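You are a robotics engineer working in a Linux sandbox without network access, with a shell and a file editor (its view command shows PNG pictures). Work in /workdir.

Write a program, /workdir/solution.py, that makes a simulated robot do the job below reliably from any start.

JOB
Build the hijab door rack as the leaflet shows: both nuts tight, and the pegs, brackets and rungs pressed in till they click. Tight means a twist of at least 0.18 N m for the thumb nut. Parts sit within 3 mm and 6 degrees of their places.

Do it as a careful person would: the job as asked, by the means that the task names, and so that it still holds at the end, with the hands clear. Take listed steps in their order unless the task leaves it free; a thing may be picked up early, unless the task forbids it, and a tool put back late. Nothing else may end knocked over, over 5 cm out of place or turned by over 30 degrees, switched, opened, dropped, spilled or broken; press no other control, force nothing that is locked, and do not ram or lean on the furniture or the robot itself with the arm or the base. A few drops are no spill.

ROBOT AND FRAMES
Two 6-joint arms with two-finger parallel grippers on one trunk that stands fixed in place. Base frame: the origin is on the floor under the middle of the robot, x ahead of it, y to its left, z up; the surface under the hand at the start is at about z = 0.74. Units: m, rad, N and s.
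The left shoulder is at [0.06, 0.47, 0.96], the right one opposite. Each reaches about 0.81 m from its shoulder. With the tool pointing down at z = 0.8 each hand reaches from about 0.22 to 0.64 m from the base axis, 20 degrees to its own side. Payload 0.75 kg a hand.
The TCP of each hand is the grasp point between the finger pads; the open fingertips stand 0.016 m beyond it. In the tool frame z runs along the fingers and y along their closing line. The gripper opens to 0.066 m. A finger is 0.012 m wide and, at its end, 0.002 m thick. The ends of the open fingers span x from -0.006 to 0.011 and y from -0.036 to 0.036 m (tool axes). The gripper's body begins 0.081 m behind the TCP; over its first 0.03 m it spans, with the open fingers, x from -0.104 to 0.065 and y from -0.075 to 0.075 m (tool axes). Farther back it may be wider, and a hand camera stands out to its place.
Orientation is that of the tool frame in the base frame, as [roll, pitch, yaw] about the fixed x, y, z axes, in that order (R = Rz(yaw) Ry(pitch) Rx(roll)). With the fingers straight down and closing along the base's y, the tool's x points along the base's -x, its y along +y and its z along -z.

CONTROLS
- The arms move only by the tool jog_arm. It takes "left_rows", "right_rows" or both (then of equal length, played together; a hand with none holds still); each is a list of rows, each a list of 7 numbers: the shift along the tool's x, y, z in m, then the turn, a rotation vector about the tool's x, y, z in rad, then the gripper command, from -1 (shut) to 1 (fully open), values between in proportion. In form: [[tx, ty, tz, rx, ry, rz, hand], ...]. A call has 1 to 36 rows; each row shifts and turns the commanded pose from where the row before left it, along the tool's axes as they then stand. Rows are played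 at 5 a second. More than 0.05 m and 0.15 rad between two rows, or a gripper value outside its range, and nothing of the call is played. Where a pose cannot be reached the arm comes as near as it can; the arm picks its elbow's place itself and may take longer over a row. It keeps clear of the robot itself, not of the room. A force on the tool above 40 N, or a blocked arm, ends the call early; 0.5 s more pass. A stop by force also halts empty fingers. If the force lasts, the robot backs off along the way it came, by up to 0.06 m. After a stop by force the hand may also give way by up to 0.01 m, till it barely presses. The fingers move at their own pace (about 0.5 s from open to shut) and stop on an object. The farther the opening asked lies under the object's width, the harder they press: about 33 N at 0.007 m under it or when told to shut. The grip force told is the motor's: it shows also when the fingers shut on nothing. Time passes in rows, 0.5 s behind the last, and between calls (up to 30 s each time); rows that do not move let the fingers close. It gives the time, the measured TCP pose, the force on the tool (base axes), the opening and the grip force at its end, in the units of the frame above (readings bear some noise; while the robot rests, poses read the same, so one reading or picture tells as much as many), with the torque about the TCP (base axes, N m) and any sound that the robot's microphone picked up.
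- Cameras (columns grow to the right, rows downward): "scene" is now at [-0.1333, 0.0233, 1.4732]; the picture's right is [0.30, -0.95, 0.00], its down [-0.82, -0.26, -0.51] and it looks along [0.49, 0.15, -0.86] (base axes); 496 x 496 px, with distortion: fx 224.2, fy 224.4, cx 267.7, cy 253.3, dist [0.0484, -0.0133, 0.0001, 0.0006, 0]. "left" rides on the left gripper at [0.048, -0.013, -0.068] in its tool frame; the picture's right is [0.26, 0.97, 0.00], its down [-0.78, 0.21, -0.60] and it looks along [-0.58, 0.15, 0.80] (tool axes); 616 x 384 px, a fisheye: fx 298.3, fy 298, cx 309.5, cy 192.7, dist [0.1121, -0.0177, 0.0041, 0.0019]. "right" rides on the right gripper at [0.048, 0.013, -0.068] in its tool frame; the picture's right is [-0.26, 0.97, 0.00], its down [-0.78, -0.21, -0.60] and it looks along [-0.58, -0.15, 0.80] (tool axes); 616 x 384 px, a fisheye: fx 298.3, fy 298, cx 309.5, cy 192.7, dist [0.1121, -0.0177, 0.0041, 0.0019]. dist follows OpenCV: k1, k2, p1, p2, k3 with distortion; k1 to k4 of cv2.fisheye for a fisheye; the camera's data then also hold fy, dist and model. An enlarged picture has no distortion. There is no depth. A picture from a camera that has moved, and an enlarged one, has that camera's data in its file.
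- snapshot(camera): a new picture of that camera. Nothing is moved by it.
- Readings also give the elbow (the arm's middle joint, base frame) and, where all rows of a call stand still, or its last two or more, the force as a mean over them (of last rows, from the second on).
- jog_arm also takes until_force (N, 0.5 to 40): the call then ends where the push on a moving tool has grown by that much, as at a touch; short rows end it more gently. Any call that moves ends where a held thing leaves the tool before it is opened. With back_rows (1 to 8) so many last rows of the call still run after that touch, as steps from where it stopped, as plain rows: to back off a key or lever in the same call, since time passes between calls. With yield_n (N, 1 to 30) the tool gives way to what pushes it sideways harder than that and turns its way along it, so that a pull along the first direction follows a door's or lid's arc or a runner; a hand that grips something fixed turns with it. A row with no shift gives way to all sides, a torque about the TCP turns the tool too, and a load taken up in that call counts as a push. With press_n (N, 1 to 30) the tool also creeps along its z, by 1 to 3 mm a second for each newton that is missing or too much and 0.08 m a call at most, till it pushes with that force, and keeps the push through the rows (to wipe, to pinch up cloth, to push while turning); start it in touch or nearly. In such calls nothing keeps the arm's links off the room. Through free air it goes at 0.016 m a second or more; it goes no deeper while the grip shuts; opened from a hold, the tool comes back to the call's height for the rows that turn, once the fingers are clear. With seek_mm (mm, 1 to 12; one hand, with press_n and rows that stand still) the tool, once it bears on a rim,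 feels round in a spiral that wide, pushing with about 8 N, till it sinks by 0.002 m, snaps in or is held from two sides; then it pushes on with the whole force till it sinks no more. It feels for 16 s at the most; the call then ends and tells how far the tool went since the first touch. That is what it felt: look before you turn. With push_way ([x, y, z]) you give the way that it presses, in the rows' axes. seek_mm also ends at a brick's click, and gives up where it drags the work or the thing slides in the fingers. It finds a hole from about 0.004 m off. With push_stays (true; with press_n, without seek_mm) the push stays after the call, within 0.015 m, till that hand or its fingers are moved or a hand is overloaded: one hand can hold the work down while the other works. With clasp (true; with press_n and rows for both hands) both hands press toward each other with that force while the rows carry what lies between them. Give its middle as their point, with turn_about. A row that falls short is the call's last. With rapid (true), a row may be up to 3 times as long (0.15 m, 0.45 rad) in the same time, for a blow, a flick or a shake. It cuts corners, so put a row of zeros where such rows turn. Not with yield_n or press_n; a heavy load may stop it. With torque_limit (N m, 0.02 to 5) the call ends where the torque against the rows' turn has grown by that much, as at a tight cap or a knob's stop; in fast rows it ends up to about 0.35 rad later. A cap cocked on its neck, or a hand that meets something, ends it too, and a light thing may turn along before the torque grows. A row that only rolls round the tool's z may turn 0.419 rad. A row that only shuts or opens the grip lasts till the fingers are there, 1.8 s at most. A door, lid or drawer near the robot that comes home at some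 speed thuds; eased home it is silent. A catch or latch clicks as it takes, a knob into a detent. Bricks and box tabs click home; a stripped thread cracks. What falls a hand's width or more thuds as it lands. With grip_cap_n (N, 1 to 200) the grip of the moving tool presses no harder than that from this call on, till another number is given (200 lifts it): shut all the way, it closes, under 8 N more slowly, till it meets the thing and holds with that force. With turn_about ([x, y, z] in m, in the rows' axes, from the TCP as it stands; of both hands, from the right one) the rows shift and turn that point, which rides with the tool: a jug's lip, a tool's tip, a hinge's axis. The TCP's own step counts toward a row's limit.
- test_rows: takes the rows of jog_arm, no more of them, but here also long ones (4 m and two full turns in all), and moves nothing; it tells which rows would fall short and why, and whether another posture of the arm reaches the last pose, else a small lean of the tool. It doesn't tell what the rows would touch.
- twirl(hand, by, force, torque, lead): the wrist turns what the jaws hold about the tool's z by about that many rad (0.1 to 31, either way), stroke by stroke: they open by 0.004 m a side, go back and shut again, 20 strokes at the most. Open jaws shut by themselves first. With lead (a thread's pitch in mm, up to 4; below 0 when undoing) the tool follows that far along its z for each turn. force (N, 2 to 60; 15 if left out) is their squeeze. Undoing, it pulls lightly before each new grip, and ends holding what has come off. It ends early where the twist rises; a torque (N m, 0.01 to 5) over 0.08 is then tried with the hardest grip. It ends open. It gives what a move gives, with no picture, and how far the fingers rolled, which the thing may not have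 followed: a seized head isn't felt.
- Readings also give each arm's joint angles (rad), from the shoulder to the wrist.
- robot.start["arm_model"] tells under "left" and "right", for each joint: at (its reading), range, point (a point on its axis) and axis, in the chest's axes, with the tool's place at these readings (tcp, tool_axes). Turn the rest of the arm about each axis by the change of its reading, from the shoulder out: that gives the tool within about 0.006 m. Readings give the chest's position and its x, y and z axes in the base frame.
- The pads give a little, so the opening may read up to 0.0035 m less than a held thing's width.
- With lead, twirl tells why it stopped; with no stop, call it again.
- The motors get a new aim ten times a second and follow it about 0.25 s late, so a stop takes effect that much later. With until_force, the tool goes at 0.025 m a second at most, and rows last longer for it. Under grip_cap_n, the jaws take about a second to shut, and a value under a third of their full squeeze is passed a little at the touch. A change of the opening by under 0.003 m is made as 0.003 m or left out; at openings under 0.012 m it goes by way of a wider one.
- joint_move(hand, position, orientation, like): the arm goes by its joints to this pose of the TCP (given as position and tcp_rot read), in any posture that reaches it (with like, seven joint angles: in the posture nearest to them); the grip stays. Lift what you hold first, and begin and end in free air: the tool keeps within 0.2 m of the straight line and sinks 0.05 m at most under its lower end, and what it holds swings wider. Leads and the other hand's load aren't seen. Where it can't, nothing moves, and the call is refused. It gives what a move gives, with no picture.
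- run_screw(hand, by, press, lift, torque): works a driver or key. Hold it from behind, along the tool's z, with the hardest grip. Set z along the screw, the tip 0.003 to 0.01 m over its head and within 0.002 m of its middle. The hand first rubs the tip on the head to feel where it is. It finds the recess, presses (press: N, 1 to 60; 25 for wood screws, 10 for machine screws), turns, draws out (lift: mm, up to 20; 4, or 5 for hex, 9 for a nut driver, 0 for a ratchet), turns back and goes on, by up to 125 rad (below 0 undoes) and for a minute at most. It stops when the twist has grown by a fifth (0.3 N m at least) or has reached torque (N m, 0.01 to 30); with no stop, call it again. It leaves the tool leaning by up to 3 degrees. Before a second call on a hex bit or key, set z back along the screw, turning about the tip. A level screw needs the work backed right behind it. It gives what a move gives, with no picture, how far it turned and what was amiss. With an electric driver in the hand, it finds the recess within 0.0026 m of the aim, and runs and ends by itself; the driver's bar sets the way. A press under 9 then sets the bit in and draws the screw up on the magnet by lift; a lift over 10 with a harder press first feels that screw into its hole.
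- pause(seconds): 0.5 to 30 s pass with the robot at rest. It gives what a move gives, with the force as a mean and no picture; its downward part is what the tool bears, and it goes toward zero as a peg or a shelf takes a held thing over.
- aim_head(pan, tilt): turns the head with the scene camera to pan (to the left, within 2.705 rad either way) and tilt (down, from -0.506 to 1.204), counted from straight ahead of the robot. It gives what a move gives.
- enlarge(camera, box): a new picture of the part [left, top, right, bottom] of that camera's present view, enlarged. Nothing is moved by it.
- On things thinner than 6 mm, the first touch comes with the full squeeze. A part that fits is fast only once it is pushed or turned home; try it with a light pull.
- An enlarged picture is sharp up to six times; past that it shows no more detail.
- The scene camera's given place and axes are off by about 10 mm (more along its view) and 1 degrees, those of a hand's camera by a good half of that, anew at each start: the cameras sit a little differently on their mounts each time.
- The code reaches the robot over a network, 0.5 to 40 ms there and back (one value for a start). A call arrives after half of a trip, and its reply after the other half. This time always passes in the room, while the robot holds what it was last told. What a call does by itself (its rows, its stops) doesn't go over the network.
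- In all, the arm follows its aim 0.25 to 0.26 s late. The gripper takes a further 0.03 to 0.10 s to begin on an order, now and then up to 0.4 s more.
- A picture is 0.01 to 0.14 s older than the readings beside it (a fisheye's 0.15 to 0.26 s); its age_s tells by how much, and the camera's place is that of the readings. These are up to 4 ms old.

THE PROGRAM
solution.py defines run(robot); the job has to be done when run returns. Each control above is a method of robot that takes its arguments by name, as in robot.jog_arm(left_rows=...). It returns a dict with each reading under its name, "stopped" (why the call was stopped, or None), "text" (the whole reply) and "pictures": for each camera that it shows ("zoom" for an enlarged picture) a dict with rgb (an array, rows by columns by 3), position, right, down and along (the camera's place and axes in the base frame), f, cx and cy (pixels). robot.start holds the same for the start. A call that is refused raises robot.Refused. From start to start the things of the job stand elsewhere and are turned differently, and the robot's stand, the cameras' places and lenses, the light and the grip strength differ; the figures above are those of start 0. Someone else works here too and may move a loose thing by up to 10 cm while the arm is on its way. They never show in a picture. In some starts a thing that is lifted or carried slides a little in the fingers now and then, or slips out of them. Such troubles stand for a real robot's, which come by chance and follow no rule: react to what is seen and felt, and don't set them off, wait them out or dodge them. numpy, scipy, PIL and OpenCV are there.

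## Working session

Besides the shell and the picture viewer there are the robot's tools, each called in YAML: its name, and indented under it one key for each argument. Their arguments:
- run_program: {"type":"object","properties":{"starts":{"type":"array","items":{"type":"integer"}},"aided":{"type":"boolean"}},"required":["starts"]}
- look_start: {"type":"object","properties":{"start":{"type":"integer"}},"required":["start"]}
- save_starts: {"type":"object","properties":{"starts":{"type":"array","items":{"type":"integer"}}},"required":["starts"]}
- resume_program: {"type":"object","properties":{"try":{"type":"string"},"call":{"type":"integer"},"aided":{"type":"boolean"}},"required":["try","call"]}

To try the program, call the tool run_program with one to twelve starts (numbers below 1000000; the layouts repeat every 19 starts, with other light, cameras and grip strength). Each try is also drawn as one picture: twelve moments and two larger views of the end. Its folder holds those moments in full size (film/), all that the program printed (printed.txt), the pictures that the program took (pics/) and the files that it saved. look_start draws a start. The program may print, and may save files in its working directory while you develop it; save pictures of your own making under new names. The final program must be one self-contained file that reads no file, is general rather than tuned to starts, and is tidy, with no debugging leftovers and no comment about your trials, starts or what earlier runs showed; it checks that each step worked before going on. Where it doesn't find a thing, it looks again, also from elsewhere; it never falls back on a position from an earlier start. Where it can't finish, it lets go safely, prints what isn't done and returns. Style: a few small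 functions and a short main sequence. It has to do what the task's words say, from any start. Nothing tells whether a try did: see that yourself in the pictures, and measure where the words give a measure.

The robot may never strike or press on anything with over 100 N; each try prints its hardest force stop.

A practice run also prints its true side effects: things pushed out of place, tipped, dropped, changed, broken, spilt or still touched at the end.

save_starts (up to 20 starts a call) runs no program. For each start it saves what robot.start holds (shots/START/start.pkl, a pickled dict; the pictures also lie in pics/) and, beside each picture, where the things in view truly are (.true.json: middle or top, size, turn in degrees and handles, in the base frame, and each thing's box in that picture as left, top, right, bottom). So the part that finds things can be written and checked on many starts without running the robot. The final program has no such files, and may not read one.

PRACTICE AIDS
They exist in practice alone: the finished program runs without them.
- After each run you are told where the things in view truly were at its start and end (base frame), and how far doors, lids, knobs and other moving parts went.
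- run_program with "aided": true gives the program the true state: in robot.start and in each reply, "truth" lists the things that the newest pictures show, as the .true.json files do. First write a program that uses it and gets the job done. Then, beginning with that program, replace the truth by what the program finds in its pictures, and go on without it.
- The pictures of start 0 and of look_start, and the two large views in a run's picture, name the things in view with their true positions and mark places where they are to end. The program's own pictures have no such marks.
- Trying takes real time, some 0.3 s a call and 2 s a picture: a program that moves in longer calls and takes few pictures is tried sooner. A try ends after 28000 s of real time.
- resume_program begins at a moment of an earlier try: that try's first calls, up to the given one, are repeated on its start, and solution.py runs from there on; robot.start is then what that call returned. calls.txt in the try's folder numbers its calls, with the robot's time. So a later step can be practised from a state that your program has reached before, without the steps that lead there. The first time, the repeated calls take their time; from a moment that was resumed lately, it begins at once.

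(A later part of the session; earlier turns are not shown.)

```bash
cd /workdir && sed -n 420,660p src/f_job.py
```

```text
            arm.bear([(2 * np.cos(a), 2 * np.sin(a), -force) for a in circle] + [(0, 0, -force)], load.lead)
    arm.bear([(0, 0, 0)], load.lead)
    return height()


def insert(bench):
    """Put the held part loosely into its seat, and let it go only once it is seen to be in."""
    load, arm, kind = bench.load, bench.load.arm, bench.load.kind
    for tries in range(10):
        aside = 0.3 * MM * max(tries - 2, 0) ** 0.5 * np.array([np.cos(2.4 * tries), np.sin(2.4 * tries)])
        height = feel_in(load, present(bench), aside)
        note('TRY', kind.name, tries, height / MM)  # DEV
        if height < kind.touch - 1.2 * MM:
            view = arm.look()
            load.see(view)
            lead = apply(inv(see_frame(bench, view) @ load.seat) @ load.pose, kind.lead) - kind.lead
            note('  in?', lead / MM)  # DEV
            if lead[2] < kind.touch - 2 * MM and np.linalg.norm(lead[:2]) < 7 * MM:
                bench.fitted.append(Part(kind, load.seat))
                return let_go(bench)
        arm.line(up(arm.goal, kind.touch - height + 0.012), pace=0.008)
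    raise Trouble(f'the {kind.name} does not go in')


def inspect(bench):
    """Look at the part that was put in last; gives its seat's pose and its own."""
    (kind, seat), view = bench.fitted[-1], bench.arm.look()
    blinds = list(view.blinds)
    place = see_frame(bench, view) @ seat
    view.blinds = blinds + [(solid.at(T), MM) for other, T in bench.built()[:-1] for solid in other.shape.solids]
    T, match = locate(view, kind.close, up(place, kind.loose / 2), place, (1, 1, 3, 2, 2, 10 if kind is NUT else 2))
    note('lies', kind.name, match, mm(inv(place) @ T))  # DEV
    show('lies', view, [(kind.shape, T)])  # DEV
    if match < 0.45:
        bench.fitted.pop()
        raise Trouble(f'the {kind.name} is not on its seat')
    return place, T


def stand_over(bench, grips):
    """Bring an open hand over the part that was put in last, ready for one of these grips; gives that grip."""
    kind, place = bench.built()[-1]
    stops, dots = [up(place, kind.loose) @ kind.turns], bench.dots(place)
    choice = must(bench.arm and choose(bench.arm, grips, stops, dots, 5) or choose(bench.left, grips, stops, dots), kind.name)
    arm = bench.use(choice.arm)
    arm.opening = 0.042
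    glide(bench, arm, up(choice.poses[0] @ choice.grip, 0.032))
    return inv(up(place, kind.loose)) @ choice.poses[0] @ choice.grip


# ---------------------------------------------------------------- making a part fast

STROKE = 2.6
TIGHT = 0.28
WRENCH = holds([(0, 0, 5)], (15,), (0,), 16, 0)[0]


def check_plate(bench):
    stand_over(bench, PLATE.grips)
    place, T = inspect(bench)
    if apart(PLATE.dots, place, T) > 4 * MM:
        bench.loose.append(Part(bench.fitted.pop().kind, T))
        raise Trouble('the plate does not lie flat')


def press_home(bench):
    """Press the part in with the shut fingertips till it clicks; one that stays stuck on top is to be taken anew."""
    kind = bench.fitted[-1].kind
    for presses in range(6):
        thumb, arm = stand_over(bench, kind.thumbs), bench.arm
        place, T = inspect(bench)
        clicked, proud = bench.clicks() > bench.heard, (T - place)[2, 3] > 3 * MM
        if clicked and not proud:
            return
        if proud and not clicked and presses > 1 and kind is not PEG:
            bench.loose.append(Part(bench.fitted.pop().kind, T))
            break
        arm.opening = 0
        arm.land(pose(apply(T @ thumb, TIP) - apply(place @ thumb, TIP)) @ place @ thumb, TIP, 1.2 * MM, MM)
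        arm.press(0.012)
        arm.line(up(arm.goal, 0.03), pace=0.015)
    raise Trouble(f'the {kind.name} does not click in')


def hold_frame(bench):
    """Bear on the frame's side with the right fingertips, so that it does not turn with the nut."""
    grips = [(grip, 0.0) for grip in holds([(150, -76, BAR + 2)], (165, 180), (35, 40), 15.8)]
    choice = must(choose(bench.right, grips, [bench.frame[None]], bench.dots()), 'frame')
    arm = bench.use(bench.right)
    arm.opening = 0
    glide(bench, arm, up(bench.frame @ choice.grip, 0.035))
    T = see_frame(bench, arm.look()) @ choice.grip
    arm.land(T, TIP, 2 * MM, MM)
    for _ in range(2):
        arm.bear([(0, 0, -9)] * 2, TIP)
    note('holding', apply(inv(T) @ arm.tool, TIP) / MM - TIP / MM, arm.reply['contact_force'])  # DEV
    if np.linalg.norm(apply(inv(T) @ arm.tool, TIP) - TIP) > 7 * MM:
        raise Trouble('the right hand does not bear on the frame')
    bench.arm = None


def turn_nut(arm, height, idle):
    """One stroke with the gripped nut, slower as it nears its seat.

    Tells whether it has come tight: the twist has risen far enough, or so far that the nut forces the jaws apart.
    """
    free = min((height - 0.8 * MM) / MM * 2 * np.pi, arm.plan[5] + STROKE)
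    if free > 0.3:
        arm.wind(free)
        idle.append(arm.reply['ft_torque'][2])
    twists, narrowest = [0, 0], arm.gap
    while np.mean(twists[-2:]) < TIGHT and (arm.gap < narrowest + 0.8 * MM or max(twists) < 0.21):
        if arm.plan[5] < 0.05 - STROKE:
            return False
        arm.wind((4 if max(twists[-3:]) > 0.1 else 12) * DEG)
        twists.append(arm.reply['ft_torque'][2] - np.median(idle))
        narrowest = min(narrowest, arm.gap)
    note('twists', np.array(twists), np.array(idle))  # DEV
    return True


def screw_down(bench):
    """Run the nut down stroke by stroke and tighten it, while the other hand holds the frame."""
    hold_frame(bench)
    stand_over(bench, [(WRENCH, 0.042)])
    arm, idle, axis = bench.arm, [0.07], TIP * [0, 0, 1]
    for stroke in range(14):
        arm.wind(arm.plan[5] - STROKE)
        place, T = inspect(bench)
        height = (T - place)[2, 3]
        grips = up(pose(T[:3, 3], (spin(heading(T)))[:3, :3]), max(4 * MM - height, 2.5 * MM) - 5 * MM) @ ROUND @ WRENCH
        grip = max(grips, key=lambda S: S[:3, 0] @ arm.goal[:3, 0])
        if stroke:
            arm.centre(grip, axis)
        else:
            arm.land(grip, axis, MM)
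            arm.relax()
        arm.grip(0)
        note('stroke', height / MM, arm.gap / MM, arm.miss(axis) / MM)  # DEV
        if abs(arm.gap - 0.026) > 4 * MM:
            raise Trouble('the nut is not in the fingers')
        tight = turn_nut(arm, height, idle)
        arm.grip(0.042)
        if tight:
            arm.line(up(arm.goal, 0.035))
            place, T = inspect(bench)
            bench.use(None)
            bench.right.bear([(0, 0, 0)], TIP)
            bench.use(bench.right).line(up(bench.right.goal, 0.04))
            if (T - place)[2, 3] < 1.5 * MM:
                return
            break
    raise Trouble('the nut does not run down')


# ---------------------------------------------------------------- the job

FASTEN = {PLATE: check_plate, NUT: screw_down, PEG: press_home, BRACKET: press_home, RUNG: press_home}


def get_ready(bench):
    """Find where the hands' cameras sit, and take both arms out of the head's view."""
    for arm in (bench.left, bench.right):
        arm.find_mount()
        arm.travel(PARK[arm.hand])


def draw_frame(bench):
    bench.homes = frame_homes(bench)
    move_frame(bench, bench.homes[0])


def install(bench, number):
    """Carry out this step of the leaflet, from whatever an earlier try at it has left."""
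    kind, seat = STEPS[number]
    if len(bench.fitted) <= number:
        if not bench.load:
            move_frame(bench, bench.homes[kind not in (PLATE, NUT)])
            fetch(bench, kind, seat)
        bench.heard = bench.clicks()
        insert(bench)
    FASTEN[kind](bench)
    note('DONE', number, kind.name, max(bench.left.reply['time_s'], bench.right.reply['time_s']))  # DEV
    save(bench, number)  # DEV


def withdraw(bench):
    """Open the hands that hold no part, lift both and take them out of the way."""
    for arm in sorted((bench.left, bench.right), key=lambda arm: arm is not bench.arm):
        arm.call('pause', seconds=0.5)
        if bench.load and not bench.load.is_held():
            bench.load = None
        if not (bench.load and bench.load.arm is arm) and arm.gap > 2 * MM:
            arm.grip(min(arm.gap + SLACK, OPEN))
        arm.rise(np.clip(TABLE + 0.12 - arm.tool[2, 3], 0.005, 0.07))
        arm.travel(PARK[arm.hand])
    bench.arm = None


def put_back(bench):
    if bench.load:
        put_down(bench, bench.load.origin)


def persist(bench, step, *details):
    """Take a step. After trouble, look where the frame is and try again; now and then with a new grasp."""
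    for tries in range(8):
        try:
            if tries:
                withdraw(bench)
                survey(bench)
            if bench.load and (bench.load.seat is None or tries % 3 == 2):
                put_back(bench)
            return step(bench, *details)
        except (Trouble, bench.robot.Refused) as trouble:
            note('TROUBLE', trouble, where(trouble))  # DEV
            reason = trouble
    raise Trouble(reason)


def give_up(bench, trouble, done):
    for step in (withdraw, put_back, withdraw):
        with suppress(Trouble, bench.robot.Refused):
            step(bench)
    print(f'Stopped because {trouble}. Not done:', ', '.join(kind.name for kind, _ in STEPS[done:]))


def run(robot):
    bench, number = Bench(robot), 0
    try:
        persist(bench, get_ready)
        persist(bench, take_stock)
        persist(bench, calibrate, bench.left)
        persist(bench, draw_frame)
        persist(bench, calibrate, bench.right)
        save(bench, -1)  # DEV
        for number in range(len(STEPS)):
            persist(bench, install, number)
        persist(bench, Bench.use, None)
    except Trouble as trouble:
        give_up(bench, trouble, number)
```

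```bash
cd /workdir && cat src/b_parts.py src/e_plan.py; cat dev/sum.sh; cat dev/mockall.sh; cat build.py
```

```text
# ---------------------------------------------------------------- the kit and the gripper (sizes in mm)

TABLE = 0.74
BAR = 14
STUDS = [(-150, 118), (150, 118)]
HOLES = [(x, 105) for x in range(-100, 101, 50)]
ROWS = (35, -30, -95)
TABS = [(x, y) for x in (-150, 150) for y in ROWS]
SOCKETS = [shift(k * 54 * MM, 0, 14 * MM) for k in range(-2, 3)]
OPEN, SLACK = 66 * MM, 14 * MM
TIP = np.array([3.4, 0, 15.8]) * MM


def frame_shape():
    def bar(x, y, a, b, top, seam):
        body = block(x, y, [(a, b, 0.5), (a, b, top)])
        return Shape(body.edges[~seam(body.edges[:, :2].mean(1) / MM)], body.solids)
    return union([block(0, 110, [(164, 25, 0.5), (164, 25, BAR)]),
                  bar(0, -127.4, 137, 7.5, 13.8, lambda middle: abs(middle[:, 0]) > 100)]
                 + [bar(x, -25, 13, 110, 13.6, lambda middle: middle[:, 1] > 60) for x in (-150, 150)]
                 + [lathe([(5, 0), (5, BAR)], x, y, hole=True) for x, y in HOLES]
                 + [lathe([(3, BAR), (3, 28.5), (2.1, 30)], x, y) for x, y in STUDS]
                 + [lathe([(2.5, BAR), (2.5, 17.4), (1.6, 19)], x, y - 17) for x, y in STUDS]
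                 + [block(x, y, [(3.8, 6.8, BAR), (3.8, 6.8, 20), (2.3, 5.3, 22)]) for x, y in TABS])


def plate_shape():
    outline = np.r_[arc(9, -30, 3, -90, 0, 5), arc(3, 24, 9, 0, 90, 7),
                    arc(-3, 24, 9, 90, 180, 7), arc(-9, -30, 3, 180, 270, 5)]
    holes = [lathe([(r, 0), (r, 4)], 0, y, hole=True) for y, r in ((-26, 2.9), (-9, 3.5), (20, 7.2))]
    return union([loft([ring(outline, 0), ring(outline, 4)])] + holes)


def bracket_shape():
    outline = np.r_[[(-13, 0), (13, 0), (13, 42), (9, 42), (6.2, 37.8)], arc(0, 32.3, 6.2, 0, -180, 9),
                    [(-6.2, 37.8), (-9, 42), (-13, 42)]]
    body = loft([ring(outline, -8), ring(outline, 8)]).at(pose(turn=[[0, 0, 1], [1, 0, 0], [0, 1, 0]]))
    blocks = [block(0, y, [(8, b, 0), (8, b, z)]) for y, b, z in ((0, 13, 26.1), (-9.6, 3.4, 37.8), (9.6, 3.4, 37.8))]
    return Shape(body.edges, union(blocks).solids)


def rung_shape():
    end = [(6, 158), (9, 163.5), (9, 168.4), (6, 172)]
    return lathe([(r, -z) for r, z in end[::-1]] + end).at(pitch(np.pi / 2))


def rod_shape():
    """A rung without its knobs, which a camera that looks along it cannot place."""
    rung = rung_shape()
    return Shape(rung.edges[np.abs(rung.edges[:, 1, 0] - rung.edges[:, 0, 0]) > 0.1], rung.solids)


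@lru_cache(64)
def finger_shape(gap):
    """Both fingers, in the tool's axes."""
    edges, solids = [], []
    for side in (-1, 1):
        def point(x, z, out=0.0):
            return np.array([x - 0.6 - 0.0035 * z, side * (gap / 2 / MM + out + (16 - z) * 0.1024 + x * 0.016), z]) * MM
        lines = [((9, 15.8), (-0.9, 15.8)), ((9, 15.8), (18.56, -35)), ((-0.9, 15.8), (-20.77, -40)),
                 ((2.65, -1.93), (9.89, -40)), ((2.65, -1.93), (-10.98, -40)), ((9, 15.8, 1.52), (17.6, -29.92, 17.91))]
        edges += [[point(*a), point(*b), (1, 0, 0), (-1, 0, 0)] for a, b in lines]
        tip = [point(x, 15.7, out) for x in (9, -0.87) for out in (0, 1.4)]
        knee = [point(x, -32, out) for x in (18.1, -17.9) for out in (0, 19)]
        root = [point(x, z, out) for x, z in ((29, -42), (31, -80), (-26, -55), (-26, -80)) for out in (0, 30)]
        solids += [Solid(tip + knee), Solid(knee + root)]
    return Shape(np.array(edges, float), solids)


def nut_shape():
    return union([lathe([(8, 0), (8, 3)]), lathe([(14.25, 3), (14.25, 12)], n=12), lathe([(3.15, 0), (3.15, 12)], hole=True)])


def peg_shape():
    return lathe([(9, 0), (9, 2.5), (5.4, 8.3), (5.4, 32), (10.5, 36.8), (10.5, 45.8), (7, 50)]) + lathe([(4, -11), (4.7, -10), (4.7, 0)])


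DOWN = pose(turn=np.diag([-1.0, 1.0, -1.0]))
BODY = union([block(0, 0, [(38, 75, -200), (38, 75, -81)]), block(-19.5, 0, [(84.5, 28, -200), (84.5, 28, -81)]),
              block(52, 0, [(14, 27, -85), (14, 27, -60)])])
HAND = np.concatenate([solid.corners for solid in BODY.solids + finger_shape(OPEN).solids])


def holds(points, yaws, leans, depth, across=3.4):
    """Tool poses that take a part at these points of it, so deep between the fingers (mm, degrees)."""
    return [shift(*np.multiply(point, MM)) @ spin(yaw * DEG) @ pitch(-lean * DEG) @ DOWN @ shift(-across * MM, 0, -depth * MM)
            for point in points for yaw in yaws for lean in leans]


def turned(poses, step):
    return np.array([spin(angle * DEG) @ T for T in poses for angle in range(0, 360, step)])


def lying(turn, height):
    return shift(z=TABLE + height * MM) @ turn


class Kind:
    """A kind of part.

    tint: its colour against the table's.  rests: how it lies as laid out, and how it may after a fall.
    turns: what leaves it alike.  grips, thumbs: tool poses that hold it, and that press it in.
    lead: the point that enters first.  touch, loose: its height over its seat at the first touch, and once let go.
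    close: the shape that a hand's camera goes by, if not the whole.
    """

    def __init__(self, name, shape, tint, rests, turns, grips=(), thumbs=(), lead=(0, 0, 0), touch=0, loose=0, close=None):
        self.name, self.shape, self.tint, self.rests, self.turns = name, shape, tint, rests, np.array(turns)
        self.lead, self.touch, self.loose, self.close = np.multiply(lead, MM), touch * MM, loose * MM, close or shape
        self.dots, self.hull = shape.dots(), Solid(np.concatenate([solid.corners for solid in shape.solids]))
        self.core = self.hull.middle + 0.55 * (self.dots[::len(self.dots) // 16] - self.hull.middle)
        self.grips = [(grip, self.width(grip) + SLACK) for grip in grips]
        self.thumbs = [(thumb, 0.0) for thumb in thumbs]
        self.on_table = [rest for rest in rests if apply(rest, self.dots)[:, 2].min() < TABLE + MM]
        self.anyhow = self.on_table + [up(rest, BAR * MM) for rest in self.on_table] + [
            rest for rest in rests if apply(rest, self.dots)[:, 2].min() >= TABLE + MM]

    def width(self, grip):
        inside = apply(inv(grip), self.dots)
        return np.ptp(inside[(np.abs(inside[:, 0] - TIP[0]) < 10 * MM) & (inside[:, 2] < TIP[2]), 1])

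    def middle(self, T):
        return apply(T, self.hull.middle)

    def centred(self, T, spot):
        """The pose T, slid along the table till the part's middle is over the spot."""
        return shift(*(spot - self.middle(T))[:2]) @ T

    def headings(self, rests, step):
        """These ways to lie, each turned every way that makes a difference, in steps of so many degrees."""
        alike = (self.turns[:, 2, 2] > 0).sum()
        return [spin(angle * DEG) @ rest for rest in rests
                for angle in range(0, 360 // alike if abs(rest[2, 2]) > 0.99 else 360, step)]


FRAME = frame_shape()
FRAME_DOTS = grid(np.arange(-0.162, 0.164, 0.004), np.arange(-0.132, 0.135, 0.004), 0.009)
FRAME_DOTS = np.r_[FRAME.dots(), FRAME_DOTS[np.min([bar.depth(FRAME_DOTS) for bar in FRAME.solids], 0) < 0]]
UPRIGHT, HALF, ROUND = np.eye(4), turned([np.eye(4)], 180), turned([np.eye(4)], 30)
PLATE = Kind('plate', plate_shape(), (-0.17, -0.25), [lying(UPRIGHT, 13), lying(UPRIGHT, 0)],
             [UPRIGHT, shift(z=4 * MM) @ pitch(np.pi)], holds([(0, -7, 2)], (90, -90), (0, 10, 20, 30), 12.5),
             lead=(0, -9, 0), touch=16, loose=1.5)
NUT = Kind('nut', nut_shape(), (0.1, 0.83),
           [lying(UPRIGHT, 0), lying(roll(np.pi / 2) @ spin(15 * DEG), 13.8), lying(roll(np.pi), 12)],
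           ROUND, holds([(0, 0, 7.5)], (15,), (*range(-40, 41, 10), -55, 55, -70, 70), 12.5)
           + holds([(0, 0, 6)], (15,), (-145, 145), 12.5), touch=12, loose=5.6)
PEG = Kind('peg', peg_shape(), (0.03, 0.1), [lying(UPRIGHT, 14), lying(roll(87.7 * DEG), 9)],
           ROUND, holds([(0, 0, 41)], (0,), (0, 10, 20, 30, 40, 50, 55, 60, -50, -55, -60), 11),
           holds([(0, 0, 50)], (0,), (0, 10, 20), 15.8), lead=(0, 0, -11), touch=11, loose=6)
BRACKET = Kind('bracket', bracket_shape(), (-0.12, -0.17),
               [lying(UPRIGHT, 0), lying(pitch(np.pi / 2), 8), lying(roll(np.pi / 2), 13)], HALF,
               holds([(0, 0, 28)], (0,), range(-55, 56, 5), 11) + holds([(0, 0, 20)], (90,), range(-55, 56, 5), 11)
               + holds([(0, 0, 36)], (0,), (40, 45, 50), 12) + holds([(0, -10, 36)], (70, 90, 110), (35, 40, 45, 48, 51), 12),
               holds([(0, 0, 26.5)], (0,), range(0, 31, 5), 15.8), touch=8, loose=2)
RUNG = Kind('rung', rung_shape(), (0.31, 0.13), [lying(UPRIGHT, z) for z in (19, 9, 46.3)], HALF,
            holds([(x, 0, 0) for x in (0, -30, -60, -120)], (0,), range(0, 46, 5), 12),
            holds([(0, 0, 6)], (90,), (0, 10), 15.8), touch=12, close=rod_shape())
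STRIP_BASE = block(0, 0, [(130, 18, 0.5), (130, 18, 14)])
STRIP = Kind('strip of pegs', union([STRIP_BASE] + [PEG.shape.at(T) for T in SOCKETS]), PEG.tint, [lying(UPRIGHT, 0)], HALF)
STEPS = [(kind, shift(*np.multiply(place, MM))) for kind, places in (
    (PLATE, [(x, y + 9, BAR) for x, y in STUDS]), (NUT, [(x, y, BAR + 4) for x, y in STUDS]),
    (PEG, [(x, y, BAR) for x, y in HOLES[::-1]]), (BRACKET, [(x, y, BAR) for x, y in TABS]),
    (RUNG, [(0, y, BAR + 32.3) for y in ROWS])) for place in places]


# ---------------------------------------------------------------- choosing a grasp

Choice = namedtuple('Choice', 'strain arm grip opening poses')


def is_clear(T, opening, dots):
    """Whether the gripper at T keeps off the table and off these points."""
    near = apply(inv(T), dots)
    return all(apply(T, solid.corners)[:, 2].min() > TABLE + low and solid.depth(near).min() > margin
               for solids, low, margin in ((BODY.solids, 10 * MM, 6 * MM), (finger_shape(opening).solids, -1.5 * MM, MM))
               for solid in solids)


def choose(arm, grips, stops, dots, least=40):
    """The easiest and best balanced grip that serves at each stop (a stack of poses to pick one from), or None."""
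    options, best = [], None
    for grip, opening in grips:
        strains = [arm.strain(poses @ grip) + (grip[0, 3] / 0.08) ** 2 for poses in stops]
        options.append((sum(strain.min() for strain in strains), grip, opening, strains))
    for bound, grip, opening, strains in sorted(options, key=lambda option: option[0]):
        if bound >= least:
            break
        total, chosen = 0, []
        for poses, strain in zip(stops, strains):
            usable = (i for i in np.argsort(strain) if total + strain[i] < least
                      and is_clear(poses[i] @ grip, opening, dots) and arm.reaches(poses[i] @ grip))
            i = next(usable, None)
            if i is None:
                break
            total, chosen = total + strain[i], chosen + [poses[i]]
        else:
            best, least = Choice(total, arm, grip, opening, chosen), total
    return best


def must(choice, name):
    if not choice:
        raise Trouble(f'the hand cannot get at the {name}')
    return choice
#!/bin/bash
# summary of runs/NNN_*
for d in runs/$1_start*; do echo "== $d $(grep DONE $d/notes.txt | tail -1) tries: $(grep -E 'TRY' $d/notes.txt | awk '{printf "%s%s ", substr($3,1,2), $4}' | tr ' ' '\n' | grep -v 0$ | tr '\n' ' ')"; grep -E "TROUBLE|REFUSED|Traceback" $d/notes.txt | cut -c1-${2:-150} | awk '{k=$0; sub(/^\[[0-9]+\] /,"",k); if (k!=last) print "   " $0; last=k}' | head -${3:-6}; done
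#!/bin/bash
cd /workdir; (python3 dev/mock.py 0 1 2 3 4 5 6 7 8 > /tmp/m1.txt 2>&1 & python3 dev/mock.py 9 10 11 12 13 14 15 16 17 18 > /tmp/m2.txt 2>&1; wait); cat /tmp/m1.txt /tmp/m2.txt | cut -c1-200 | awk '{printf "%s:%s ", $1, $0 ~ / ok / ? "ok" : $0}'; echo
"""python3 build.py [final | exp.py ...]"""
import sys,glob,re
a=sys.argv[1:]
s=''.join(open(f).read() for f in sorted(glob.glob('/workdir/src/*.py')))
if a==['final']:
    s=''.join(l for l in s.splitlines(True) if not l.rstrip().endswith('# DEV'))
else:
    s+=''.join('\n\n'+open(f).read() for f in a)+open('/workdir/dev/harness.py').read()
compile(s,'solution.py','exec')
open('/workdir/solution.py','w').write(s)
```

```bash
cd /workdir && python3 build.py final && wc -l solution.py && cat dev/harness.py dev/ed.py dev/resume.py && bash dev/sum.sh 042
```

```text
1587 solution.py


import pickle as _pickle, traceback as _tb, base64 as _b64, zlib as _zlib
np.set_printoptions(linewidth=200, suppress=True, precision=2)
_NOTES = []


def note(*what):
    _NOTES.append(f'[{Logged.calls}] ' + ' '.join(f'{w:.2f}' if isinstance(w, float) else str(w) for w in what))


def show(name, view, items, scale=1.25, box=None):
    im = (255 * (np.ascontiguousarray(view.rgb) / 255.) ** 0.7).astype(np.uint8)
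    im = cv2.resize(im, None, fx=scale, fy=scale, interpolation=cv2.INTER_CUBIC)
    for k, (shape, T) in enumerate(items):
        p, _ = view.samples(shape, T, 6.0 / scale)
        for u, v in (view.pixels(apply(T, p)) + 0.5) * scale - 0.5:
            cv2.circle(im, (int(round(u * 16)), int(round(v * 16))), 10, [(0, 255, 0), (255, 0, 255), (0, 255, 255)][k % 3], -1, cv2.LINE_AA, 4)
    cv2.imwrite(f'v{Logged.calls:04d}_{name}.jpg', im[..., ::-1], [cv2.IMWRITE_JPEG_QUALITY, 85])


def where(e):
    return '/'.join(f.name for f in _tb.extract_tb(e.__traceback__)[1:])


def mm(T):
    return twist(T) / ([MM] * 3 + [DEG] * 3)


def keep(name, thing):
    _pickle.dump(thing, open(f'k{Logged.calls:04d}_{name}.pkl', 'wb'))


def save(bench, number):
    d = {k: v for k, v in bench.__dict__.items() if k not in ('robot', 'left', 'right', 'arm', 'load')}
    for k in ('fitted', 'loose'):
        d[k] = [(kind.name, T) for kind, T in d[k]]
    for k in ('left', 'right'):
        d[k] = {a: b for a, b in getattr(bench, k).__dict__.items() if a != 'robot'}
    keep(f'state{number + 1}', dict(d, arm=bench.arm and bench.arm.hand, calls=Logged.calls, number=number + 1))
    open('notes.txt', 'w').write('\n'.join(_NOTES) + '\n')


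def revive(robot, d):
    bench = Bench.__new__(Bench)
    bench.__dict__.update(d, robot=robot, load=None)
    kinds = {kind.name: kind for kind, _ in STEPS}
    for k in ('fitted', 'loose'):
        setattr(bench, k, [Part(kinds[name], T) for name, T in d[k]])
    for k in ('left', 'right'):
        arm = Arm.__new__(Arm)
        arm.__dict__.update(d[k], robot=robot)
        setattr(bench, k, arm)
    bench.arm = d['arm'] and getattr(bench, d['arm'])
    Logged.calls = d['calls']
    return bench


class Logged:
    calls = 0

    def __init__(self, robot):
        self.robot, self.start, self.Refused, self.log = robot, robot.start, robot.Refused, []
        self.truth = robot.start.get('truth')

    def __getattr__(self, name):
        if name.startswith('_'):

        def call(**args):
            try:
                reply = getattr(self.robot, name)(**args)
            except self.Refused as e:
                note('REFUSED', name, e)
                raise
            Logged.calls += 1
            self.truth = reply.get('truth') or self.truth
            self.log.append((Logged.calls, name, args, {k: v for k, v in reply.items() if k != 'pictures'}))
            known = ('time_s', 'left_', 'right_', 'chest', 'head pan', 'left joints', 'right joints', 'stops so far', 'stopped in')
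            extra = [l for l in reply['text'].split('\n') if l.strip() and not l.startswith(known)]
            if name not in ('snapshot', 'enlarge') and (extra or reply['stopped']):
                note('  >>', name, reply['stopped'], extra)
            return reply
        return call

    def __getstate__(self):
        return {}

    def __setstate__(self, s):
        pass


_run = run


def run(robot):
    robot = Logged(robot)
    try:
        _run(robot)
    except BaseException:
        note(_tb.format_exc())
        print(_tb.format_exc()[-90:])
    finally:
        open('notes.txt', 'w').write('\n'.join(_NOTES) + '\n')
        _pickle.dump(robot.log, open('log.pkl', 'wb'))
def sub(f,a,b):
    f='/workdir/src/'+f; s=open(f).read(); assert s.count(a)==1,(f,a,s.count(a)); open(f,'w').write(s.replace(a,b))
def between(f,a,b,new):
    f='/workdir/src/'+f; s=open(f).read(); assert s.count(a)==1,(f,a,s.count(a)); i=s.index(a); j=s.index(b,i+1) if b else len(s); open(f,'w').write(s[:i]+new+s[j:])
A,B,C,D,P,J='a_core.py b_parts.py c_arm.py d_find.py e_plan.py f_job.py'.split()
def run(robot):
    bench = revive(robot, _pickle.loads(_zlib.decompress(_b64.b64decode(STATE))))
    for number in range(bench.number, len(STEPS)):
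        persist(bench, install, number)
    bench.use(None)
== runs/042_start59 [1452] DONE 17 rung 1749.00 tries: ru1 
   [691] TROUBLE the peg has shifted install/fetch/take
   [1271] TROUBLE the rung is not on its seat install/press_home/inspect
   [1378] TROUBLE the rung does not click in install/press_home
== runs/042_start60 [1343] DONE 17 rung 1655.50 tries: br1 
   [457] TROUBLE the frame is not where it was install/screw_down/inspect/see_frame
== runs/042_start61 [1321] DONE 17 rung 1662.20 tries: 
== runs/042_start62 [1267] DONE 17 rung 1628.90 tries: 
   [300] TROUBLE the nut is not where it was install/fetch/take
== runs/042_start63 [1358] DONE 17 rung 1657.40 tries: br1 br2 
   [297] TROUBLE the nut is not where it was install/fetch/take
== runs/042_start64  tries: 
== runs/042_start65 [1227] DONE 17 rung 1536.70 tries: 
== runs/042_start70 [1240] DONE 17 rung 1542.10 tries: 
   [662] TROUBLE the peg has shifted install/fetch/take
== runs/042_start72 [1458] DONE 17 rung 1773.30 tries: br1 br2 br3 br4 br5 br6 br7 br8 
== runs/042_start73 [1419] DONE 17 rung 1747.10 tries: 
   [60] TROUBLE the frame is not in the fingers draw_frame/move_frame
   [113] TROUBLE the left arm cannot reach there draw_frame/move_frame/land/line/route/posture
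   [777] TROUBLE the peg has shifted install/fetch/take
== runs/042_start74 [1278] DONE 17 rung 1570.70 tries: 
   [672] TROUBLE the peg has shifted install/fetch/take
== runs/042_start75 [1380] DONE 17 rung 1704.20 tries: br1 
   [846] TROUBLE the hand has met something install/insert/feel_in/land/steergrep: runs/042_start64/notes.txt: No such file or directory
grep: runs/042_start64/notes.txt: No such file or directory
grep: runs/042_start64/notes.txt: No such file or directory
```

```bash
cd /workdir && cat src/a_core.py src/d_find.py
```

```text
from collections import namedtuple
from contextlib import suppress
from functools import lru_cache
from operator import itemgetter

import cv2
import numpy as np
from scipy.optimize import least_squares
from scipy.spatial import ConvexHull, cKDTree
from scipy.spatial.transform import Rotation

MM, DEG = 0.001, np.pi / 180
MATCH = itemgetter(1)


# ---------------------------------------------------------------- poses

def pose(position=(0, 0, 0), turn=(0, 0, 0)):
    """A 4 x 4 pose from a position and a rotation vector or matrix."""
    T = np.eye(4)
    T[:3, :3] = turn if np.ndim(turn) == 2 else cv2.Rodrigues(np.array(turn, float))[0]
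    T[:3, 3] = position
    return T


def shift(x=0.0, y=0.0, z=0.0):
    return pose((x, y, z))


def spin(angle):
    return pose(turn=(0, 0, angle))


def pitch(angle):
    return pose(turn=(0, angle, 0))


def roll(angle):
    return pose(turn=(angle, 0, 0))


def up(T, height):
    return shift(z=height) @ T


def inv(T):
    return pose(-T[:3, :3].T @ T[:3, 3], T[:3, :3].T)


def apply(T, points):
    return np.asarray(points) @ T[:3, :3].T + T[:3, 3]


def apart(points, A, B):
    """How far at most these points lie at pose A from where they lie at pose B."""
    return np.linalg.norm(apply(A, points) - apply(B, points), axis=1).max()


def rotvec(R):
    return Rotation.from_matrix(R).as_rotvec()


def twist(T):
    return np.r_[T[:3, 3], rotvec(T[:3, :3])]


def nudge(T, step):
    return T @ pose(step[:3], step[3:])


def heading(T):
    return np.arctan2(T[1, 0], T[0, 0])


def unit(v):
    return v / (np.linalg.norm(v, axis=-1, keepdims=True) + 1e-12)


def grid(xs, ys, z=0.0):
    return np.stack(np.meshgrid(xs, ys, [z], indexing='ij'), -1).reshape(-1, 3)


def wrap(angle, period=2 * np.pi):
    return (angle + period / 2) % period - period / 2


# ---------------------------------------------------------------- shapes

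class Shape:
    """Edges (two ends and the normals of the two faces) and the convex solids that hide things."""

    def __init__(self, edges, solids):
        self.edges, self.solids = edges, solids

    def __add__(self, other):
        return Shape(np.concatenate([self.edges, other.edges]), self.solids + other.solids)

    def at(self, T):
        edges = self.edges @ T[:3, :3].T
        edges[:, :2] += T[:3, 3]
        return Shape(edges, [solid.at(T) for solid in self.solids])

    def dots(self, spacing=5 * MM):
        """Points spread along all edges."""
        lines = [np.linspace(a, b, int(np.linalg.norm(b - a) / spacing) + 2) for a, b in self.edges[:, :2]]
        return np.unique(np.concatenate(lines).round(3), axis=0)

    def outline(self, eye):
        """Which edges show from the eye: silhouettes, and creases that face it."""
        a, b, n1, n2 = self.edges.transpose(1, 0, 2)
        sight = eye - (a + b) / 2
        front1, front2 = (sight * n1).sum(1) > 0, (sight * n2).sum(1) > 0
        return (front1 != front2) | (front1 & ((n1 * n2).sum(1) < 0.85))


class Solid:
    def __init__(self, corners, planes=None):
        self.corners = np.asarray(corners, float)
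        if planes is None:
            planes = ConvexHull(self.corners).equations
            planes = planes[np.unique(planes.round(5), axis=0, return_index=True)[1]]
        self.planes = planes
        self.middle = self.corners.mean(0)
        self.radius = np.linalg.norm(self.corners - self.middle, axis=1).max()

    def at(self, T):
        return Solid(apply(T, self.corners), self.planes @ inv(T))

    def depth(self, points):
        """How far the points lie outside (roughly; below zero inside)."""
        return (points @ self.planes[:, :3].T + self.planes[:, 3]).max(1)

    def hides(self, eye, points, margin):
        rays = points - eye
        along = np.clip(rays @ (self.middle - eye) / (rays * rays).sum(1), 0, 1)
        near = np.linalg.norm(eye + along[:, None] * rays - self.middle, axis=1) < self.radius + 2 * abs(margin)
        if near.any():
            slope = rays[near] @ self.planes[:, :3].T + 1e-12
            t = (margin - self.planes[:, :3] @ eye - self.planes[:, 3]) / slope
            near[near] = np.where(slope < 0, t, 0).max(1).clip(0) < np.where(slope > 0, t, 1).min(1).clip(None, 1)
        return near


def loft(rings, hole=False):
    """The body through stacked rings of points (counter-clockwise), or such a hole."""
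    a = np.array(rings, float)
    b = np.roll(a, -1, 1)
    sides = unit(np.cross(b[1:] - a[:-1], a[1:] - b[:-1])) * (-1 if hole else 1)
    cap = np.broadcast_to(unit(np.cross(a[0], b[0]).sum(0)), (1, *a[0].shape))
    faces = np.concatenate([-cap, sides, cap])
    around = np.stack([a, b, faces[:-1], faces[1:]], 2)
    upright = np.stack([a[:-1], a[1:], np.roll(sides, 1, 1), sides], 2)
    if hole:
        return Shape(around[-1], [])
    edges = np.concatenate([around, upright]).reshape(-1, 4, 3)
    return Shape(edges, [Solid(np.concatenate(a[k:k + 2])) for k in range(len(a) - 1)])


def ring(outline, z):
    return np.c_[outline, np.full(len(outline), z)] * MM


def arc(x, y, radius, start=0, end=360, n=24):
    angles = np.linspace(start, end, n, endpoint=end - start < 360) * DEG
    return np.c_[x + radius * np.cos(angles), y + radius * np.sin(angles)]


def lathe(profile, x=0, y=0, n=24, hole=False):
    return loft([ring(arc(x, y, r, n=n), z) for r, z in profile], hole)


def block(x, y, levels):
    """A body of stacked rectangles, each given as half length, half width and height (mm)."""
    return loft([ring([(x - a, y - b), (x + a, y - b), (x + a, y + b), (x - a, y + b)], z) for a, b, z in levels])


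def union(shapes):
    return sum(shapes[1:], shapes[0])


# ---------------------------------------------------------------- pictures

def disc(size):
    return cv2.getStructuringElement(cv2.MORPH_ELLIPSE, (size, size))


class View:
    """A picture with its lens and the camera's pose."""

    def __init__(self, picture, camera=None):
        self.rgb = np.asarray(picture['rgb'])
        self.image = cv2.GaussianBlur(self.rgb.astype(np.float32), (0, 0), 0.6)
        self.focal = np.array([picture['f'], picture.get('fy', picture['f'])])
        self.middle = np.array([picture['cx'], picture['cy']])
        self.dist = np.array(picture.get('dist', np.zeros(4)))
        self.fisheye = picture.get('model') == 'fisheye'
        axes = Rotation.from_matrix(np.array([picture[k] for k in ('right', 'down', 'along')]).T)
        self.told = pose(picture['position'], axes.as_matrix())
        self.camera = self.told if camera is None else camera
        self.blinds, self.fields = [], {}
        self.picture = picture  # DEV

    def pixels(self, points):
        p = (points - self.camera[:3, 3]) @ self.camera[:3, :3]
        r = np.hypot(p[..., 0], p[..., 1]) + 1e-12
        t = np.arctan2(r, p[..., 2]) if self.fisheye else r / np.maximum(p[..., 2], 1e-6)
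        k = self.dist if self.fisheye else (*self.dist[:2], 0, 0)
        t2 = np.minimum(t * t, 3)
        bent = t * (1 + t2 * (k[0] + t2 * (k[1] + t2 * (k[2] + t2 * k[3]))))
        return self.middle + self.focal * p[..., :2] * (bent / r)[..., None]

    def inside(self, uv, border=4):
        return ((uv > border) & (uv < np.array(self.rgb.shape[1::-1]) - 1 - border)).all(-1)

    def samples(self, shape, T, spacing=3.0):
        """Points and directions (in the shape's axes) along those of its edges that show."""
        eye = apply(inv(T), self.camera[:3, 3])
        index = np.flatnonzero(shape.outline(eye))
        a, b = shape.edges[index, 0], shape.edges[index, 1]
        nearest = a + (b - a) * np.clip(((eye - a) * (b - a)).sum(1) / ((b - a) ** 2).sum(1), 0.25, 0.75)[:, None]
        sight = nearest - eye
        length = np.linalg.norm(np.cross(b - a, sight), axis=1) / (sight ** 2).sum(1) * self.focal[0]
        ends = np.cumsum(np.minimum(length, 600))
        marks = np.arange(spacing / 2, ends[-1], spacing)
        i = np.searchsorted(ends, marks)
        part = ((ends[i] - marks) / np.minimum(length[i], 600))[:, None]
        points = b[i] + (a[i] - b[i]) * part
        keep = self.inside(self.pixels(apply(T, points)))
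        for solid in shape.solids:
            keep[keep] = ~solid.hides(eye, points[keep], -0.1 * MM)
        for solid, margin in self.blinds:
            keep[keep] = ~solid.hides(self.camera[:3, 3], apply(T, points[keep]), margin)
        return points[keep], unit(b - a)[i][keep]

    def normals(self, points, directions):
        uv = self.pixels(points)
        along = unit(self.pixels(points + directions * 1e-5) - uv)
        return uv, along[:, ::-1] * [1, -1]

    def steps(self, uv, normals, reach):
        """Offsets and strengths of the steps in colour across each edge point."""
        offsets = np.arange(-reach - 1, reach + 1.01, 0.5)
        line = (uv[:, None] + offsets[:, None] * normals[:, None]).astype(np.float32)
        side = (normals[:, None, ::-1] * [1, -1]).astype(np.float32)
        profile = sum(cv2.remap(self.image, line + k * side, None, cv2.INTER_LINEAR,
                                borderMode=cv2.BORDER_REPLICATE) for k in (-1, 0, 1)) / 3
        slope = np.linalg.norm(profile[:, 2:] - profile[:, :-2], axis=2)
        left, mid, right = slope[:, :-2], slope[:, 1:-1], slope[:, 2:]
        peak = (mid >= left) & (mid > right)
        fine = 0.25 * (left - right) / np.minimum(left - 2 * mid + right, -1e-9)
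        faint = 0.05 * (profile[:, 2:-2].mean(2) + 25)
        return offsets[2:-2] + np.where(peak, fine, 0), np.where(peak, mid ** 2 / (mid ** 2 + faint ** 2), 0)

    def field(self, slack):
        """For 12 directions, how strong an edge across that direction is within slack pixels."""
        if slack not in self.fields:
            gx, gy = (cv2.Sobel(np.log(self.image + 25), -1, *d, scale=1 / 8) for d in ((1, 0), (0, 1)))
            xx, xy, yy = (cv2.GaussianBlur((a * b).sum(2), (0, 0), 1.0) for a, b in ((gx, gx), (gx, gy), (gy, gy)))
            power = np.hypot(xx - yy, 2 * xy)
            way, strength = np.arctan2(2 * xy, xx - yy), power / (power + 0.04 ** 2)
            maps = [strength * np.exp(4 * (np.cos(way - k * np.pi / 6) - 1)).astype(np.float32) for k in range(12)]
            self.fields[slack] = np.array([cv2.GaussianBlur(cv2.dilate(m, disc(2 * slack - 1)), (0, 0), slack / 2) for m in maps])
        return self.fields[slack]

    def lookup(self, maps, poses, points, layer=0, beyond=0.0):
        """The mean of a map over the points, for each of these poses of them."""
        if len(poses) > 2000:
            return np.concatenate([self.lookup(maps, half, points, layer, beyond) for half in np.array_split(poses, 2)])
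        uv = self.pixels(points @ poses[:, :3, :3].transpose(0, 2, 1) + poses[:, None, :3, 3])
        seen = self.inside(uv, 1)
        u, v = (np.round(uv) * seen[..., None]).astype(int).transpose(2, 0, 1)
        return np.where(seen, maps[layer, v, u], beyond).mean(1)

    def rate(self, shape, poses, slack, count=120):
        """How well the shape's edges lie on the picture's at each of these poses, all near the first."""
        points, directions = self.samples(shape, poses[0], 2.0)
        if len(points) < 8:
            return np.zeros(len(poses))
        pick = np.linspace(0, len(points) - 1, min(count, len(points))).astype(int)
        _, normals = self.normals(apply(poses[0], points[pick]), directions[pick] @ poses[0, :3, :3].T)
        way = np.round(np.arctan2(normals[:, 1], normals[:, 0]) * 12 / np.pi).astype(int) % 12
        return self.lookup(self.field(slack), poses, points[pick], way, 0.2)


def scatter(spread, count):
    """Small moves, spread at random as widely as given; the first is no move."""
    steps = np.random.default_rng(0).normal(size=(count, 6)) * spread
    steps[0] = 0
    moves = np.tile(np.eye(4), (count, 1, 1))
    moves[:, :3, :3], moves[:, :3, 3] = Rotation.from_rotvec(steps[:, 3:]).as_matrix(), steps[:, :3]
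    return moves


def fit(views, shape, T, spread, reaches=(6, 3, 1.5, 0.8), spacing=3.0, guess=None):
    """Slide the shape's edges onto those of the pictures, from T or a guess, and within about spread of T.

    Gives the pose, the share of the edges that found a match, and their number.
    """
    start, T, prior = T, T if guess is None else guess, np.diag(1 / np.square(spread))
    for reach in reaches:
        rows = []
        for view in views:
            points, directions = view.samples(shape, T, spacing)
            if len(points):
                uv, normals = view.normals(apply(T, points), directions @ T[:3, :3].T)
                moved = [view.pixels(apply(nudge(T, e), points)) - uv for e in np.eye(6) * 1e-6]
                jacobian = np.stack([(m * normals).sum(1) for m in moved], 1) / 1e-6
                rows.append((jacobian, *view.steps(uv, normals, np.ceil(2 * reach + 1))))
        if not rows:
            return start, 0.0, 0
        J, offsets, strengths = (np.concatenate(part) for part in zip(*rows))
        step, drift = np.zeros(6), twist(inv(start) @ T)
        for _ in range(6):
            miss = offsets - (J @ step)[:, None]
            pull = strengths * np.exp(-0.5 * (miss / reach) ** 2)
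            weight = pull.sum(1) / (pull.sum(1) + 0.25) / (2 * reach) ** 2
            residual = (pull * miss).sum(1) / (pull.sum(1) + 1e-9)
            step += np.linalg.solve(J.T * weight @ J + prior, J.T @ (weight * residual) - prior @ (drift + step))
        T = nudge(T, step)
    match = (strengths * np.exp(-0.5 * (offsets - (J @ step)[:, None]) ** 2)).max(1)
    return T, float(match.mean()), len(match)


def locate(view, shape, T, pivot, spread, count=3000, tries=5):
    """The shape's pose and match, from many guesses round T; spread (mm, degrees) counts in the axes of pivot."""
    shape, spread = shape.at(inv(pivot) @ T), np.multiply(spread, np.repeat([MM, DEG], 3))
    guesses = pivot @ scatter(spread, count)
    guesses = guesses[np.argsort(-view.rate(shape, guesses, 7))[:tries]]
    fits = [fit([view], shape, pivot, spread, (7, 3.5, 1.5, 0.8), guess=guess) for guess in [pivot, *guesses]]
    S, match, seen = max(fits, key=lambda found: found[1] * min(found[2], 40))
    tries in (1, 2) and count < 900 or note('  locate', match, seen, mm(inv(pivot) @ S))  # DEV
    return S @ inv(pivot) @ T, match * min(seen / 40, 1)


# ---------------------------------------------------------------- finding things with the head's camera

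TILES = [(0.21, 0.23), (0.52, 0.18), (-0.13, 0.22)]
NEAR, FAR, WALL = 0.22, 0.76, 0.66
FLAT = np.array([0.005, 0.005, 1e-4, 1e-3, 1e-3, 0.15])


def moved(T, offsets):
    poses = np.tile(T, (len(offsets), 1, 1))
    poses[:, :3, 3] += offsets
    return poses


def level(T):
    return shift(*T[:2, 3], TABLE) @ spin(heading(T))


def zoom(robot, scene, y, half):
    uv = scene.pixels(grid((NEAR, FAR), (y - half, y + half), TABLE))
    middle, size = (uv.max(0) + uv.min(0)) / 2, np.ptp(uv, axis=0).max() / 2
    return View(robot.enlarge(camera='scene', box=np.r_[middle - size, middle + size].tolist())['pictures']['zoom'])


def find_frame(views, spread):
    """The frame's pose; spread tells how far the pictures' own pose may be off in height and tilt."""
    spots = grid(np.arange(0.3, 0.62, 0.012), np.arange(0.05, 0.38, 0.012), TABLE)
    spots = spots[np.argsort(np.linalg.norm(spots - spots.mean(0), axis=1))]
    guesses = np.array([moved(spin(angle * DEG), spots) for angle in range(0, 360, 4)])
    scores = np.concatenate([views[0].rate(FRAME, poses, 9) for poses in guesses])
    guesses = guesses.reshape(-1, 4, 4)[np.argsort(-scores)[:16]]
    spread = [0.03, 0.03, *spread, 0.1]
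    T = max((fit(views[:1], FRAME, T, spread, (12, 6, 3, 1.5)) for T in guesses), key=MATCH)[0]
    T, match, _ = fit(views, FRAME, T, spread, (3, 1.5, 0.8))
    note('frame found', match, mm(T))  # DEV
    if match < 0.55:
        raise Trouble('the frame is not to be seen')
    return T


def add_tints(views):
    """Give each picture the hue of its pixels, counted from that of the table top."""
    for view in views:
        view.tints = -np.diff(np.log(view.image + 4), axis=2)
    uv = views[0].pixels(grid(np.arange(0.3, 0.65, 0.005), np.arange(0.05, 0.4, 0.005), TABLE))
    u, v = uv[views[0].inside(uv)].astype(int).T
    wood = np.median(views[0].tints[v, u], 0)
    for view in views:
        view.tints = view.tints - wood


def like(view, tint):
    width = 0.07 + 0.25 * np.linalg.norm(tint)
    return np.exp(-0.5 * (np.linalg.norm(view.tints - tint, axis=2) / width) ** 4)[None]


def wooden(view):
    return np.linalg.norm(view.tints - (0.03, 0.08), axis=2) < 0.16


def guess_parts(view, kind, rests, y, half):
    """The poses in one picture at which both colour and edges suggest such a part, with their scores."""
    colour, found = like(view, kind.tint), []
    steps = np.arange(-0.04, 0.04, 3.3 * MM if kind.hull.radius < 0.1 else 5 * MM)
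    offsets = grid(steps, steps)
    offsets = offsets[np.argsort(np.linalg.norm(offsets, axis=1))]
    for cell in grid(np.arange(NEAR + 0.04, FAR, 0.08), np.arange(y - half + 0.04, y + half, 0.08)):
        for rest in rests:
            poses = moved(kind.centred(rest, cell), offsets)
            shares = view.lookup(colour, poses, kind.core)
            if shares.max() > 0.5:
                poses, shares = poses[shares > 0.5], shares[shares > 0.5]
                scores = view.rate(kind.shape, poses, 3, 48) * np.sqrt(shares)
                found += [(scores[i], poses[i], view) for i in np.argsort(-scores)[:5]]
    return found


def judge(view, kind, T):
    """Fit a guess, and score it by its edges, its colour and the wood round it."""
    foot = shift(*kind.middle(T))
    S, match, _ = fit([view], kind.shape.at(inv(foot) @ T), foot, FLAT, (3, 1.5, 0.8), 2.0)
    T = S @ inv(foot) @ T
    mask = np.zeros(view.rgb.shape[:2], np.uint8)
    cv2.fillConvexPoly(mask, cv2.convexHull(view.pixels(apply(T, kind.dots)).round().astype(np.int32)), 1)
    round_it = cv2.dilate(mask, np.ones((13, 13))) > cv2.dilate(mask, np.ones((5, 5)))
    wood = max((wooden(view) & round_it).sum() / (round_it.sum() + 1), 0.3)
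    colour = view.lookup(like(view, kind.tint), T[None], kind.core)[0]
    return np.sqrt(match * view.rate(kind.shape, T[None], 1)[0] * colour * wood), T


def find_parts(views, kind, rests, count, taken):
    """Up to count parts of this kind that lie in one of these ways, and not where there are solids already."""
    rests = kind.headings(rests, int(np.clip(4 * MM / kind.hull.radius / DEG, 3, 15)))
    guesses = [guess for view, tile in zip(views, TILES) for guess in guess_parts(view, kind, rests, *tile)]
    tried, fits, parts = np.zeros((0, 3)), [], []
    for _, T, view in sorted(guesses, key=lambda guess: -guess[0]):
        crowd = (np.linalg.norm(tried - kind.middle(T), axis=1) < 12 * MM).sum()
        if len(fits) < 20 * count + 50 and crowd < 4 and is_free(kind, T, taken):
            tried = np.r_[tried, [kind.middle(T)]]
            fits.append(judge(view, kind, T))
    for score, T in sorted(fits, key=lambda found: -found[0]):
        if score > 0.25 and is_free(kind, T, taken + [kind.hull.at(S) for S in parts]):
            parts.append(T)
            if len(parts) < count + 2:  # DEV
                note('  part', kind.name, score, kind.middle(T) / MM, T[2, 2], heading(T) / DEG)  # DEV
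    return parts[:count]


def is_free(kind, T, solids):
    core = apply(T, kind.core)
    return all(solid.depth(core).min() > 0 for solid in solids)


def find_edge(view):
    """How far ahead the table's top begins."""
    light = view.image.sum(2)
    top = (wooden(view) & (light > 0.72 * np.median(light[wooden(view)]))).astype(float)[None]
    xs = np.arange(0.18, 0.34, 0.002)
    shares = view.lookup(top, moved(np.eye(4), grid(xs, [0])), grid([0], np.arange(0.08, 0.36, 0.01), TABLE))
    return xs[np.argmax(shares > 0.6)]


def find_clutter(views, known):
    """Points in the bulky things that are neither table nor known, taken to be as tall as they may be."""
    points = []
    for view, (y, half) in zip(views, TILES):
        strange = (np.linalg.norm(view.tints, axis=2) > 0.13).astype(np.uint8)
        bulky = cv2.morphologyEx(cv2.medianBlur(strange, 9), cv2.MORPH_OPEN, disc(33))
        column = grid(np.arange(NEAR + 0.08, FAR, 0.008), np.arange(y - half - 0.1, y + half, 0.008), TABLE)
        column = column[cKDTree(known[:, :2]).query(column[:, :2])[0] > 0.035]
        for _ in range(7):
            column = column[view.lookup(bulky[None], moved(np.eye(4), column), np.zeros((1, 3))) > 0]
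            points.append(column)
            column = column + (0, 0, 0.01)
    points = np.concatenate(points)
    wall = points[(points[:, 1] > WALL) & (points[:, 2] == TABLE)]
    return np.concatenate([points] + [wall + (0, 0, z) for z in np.arange(0.08, 0.25, 0.02)])
```

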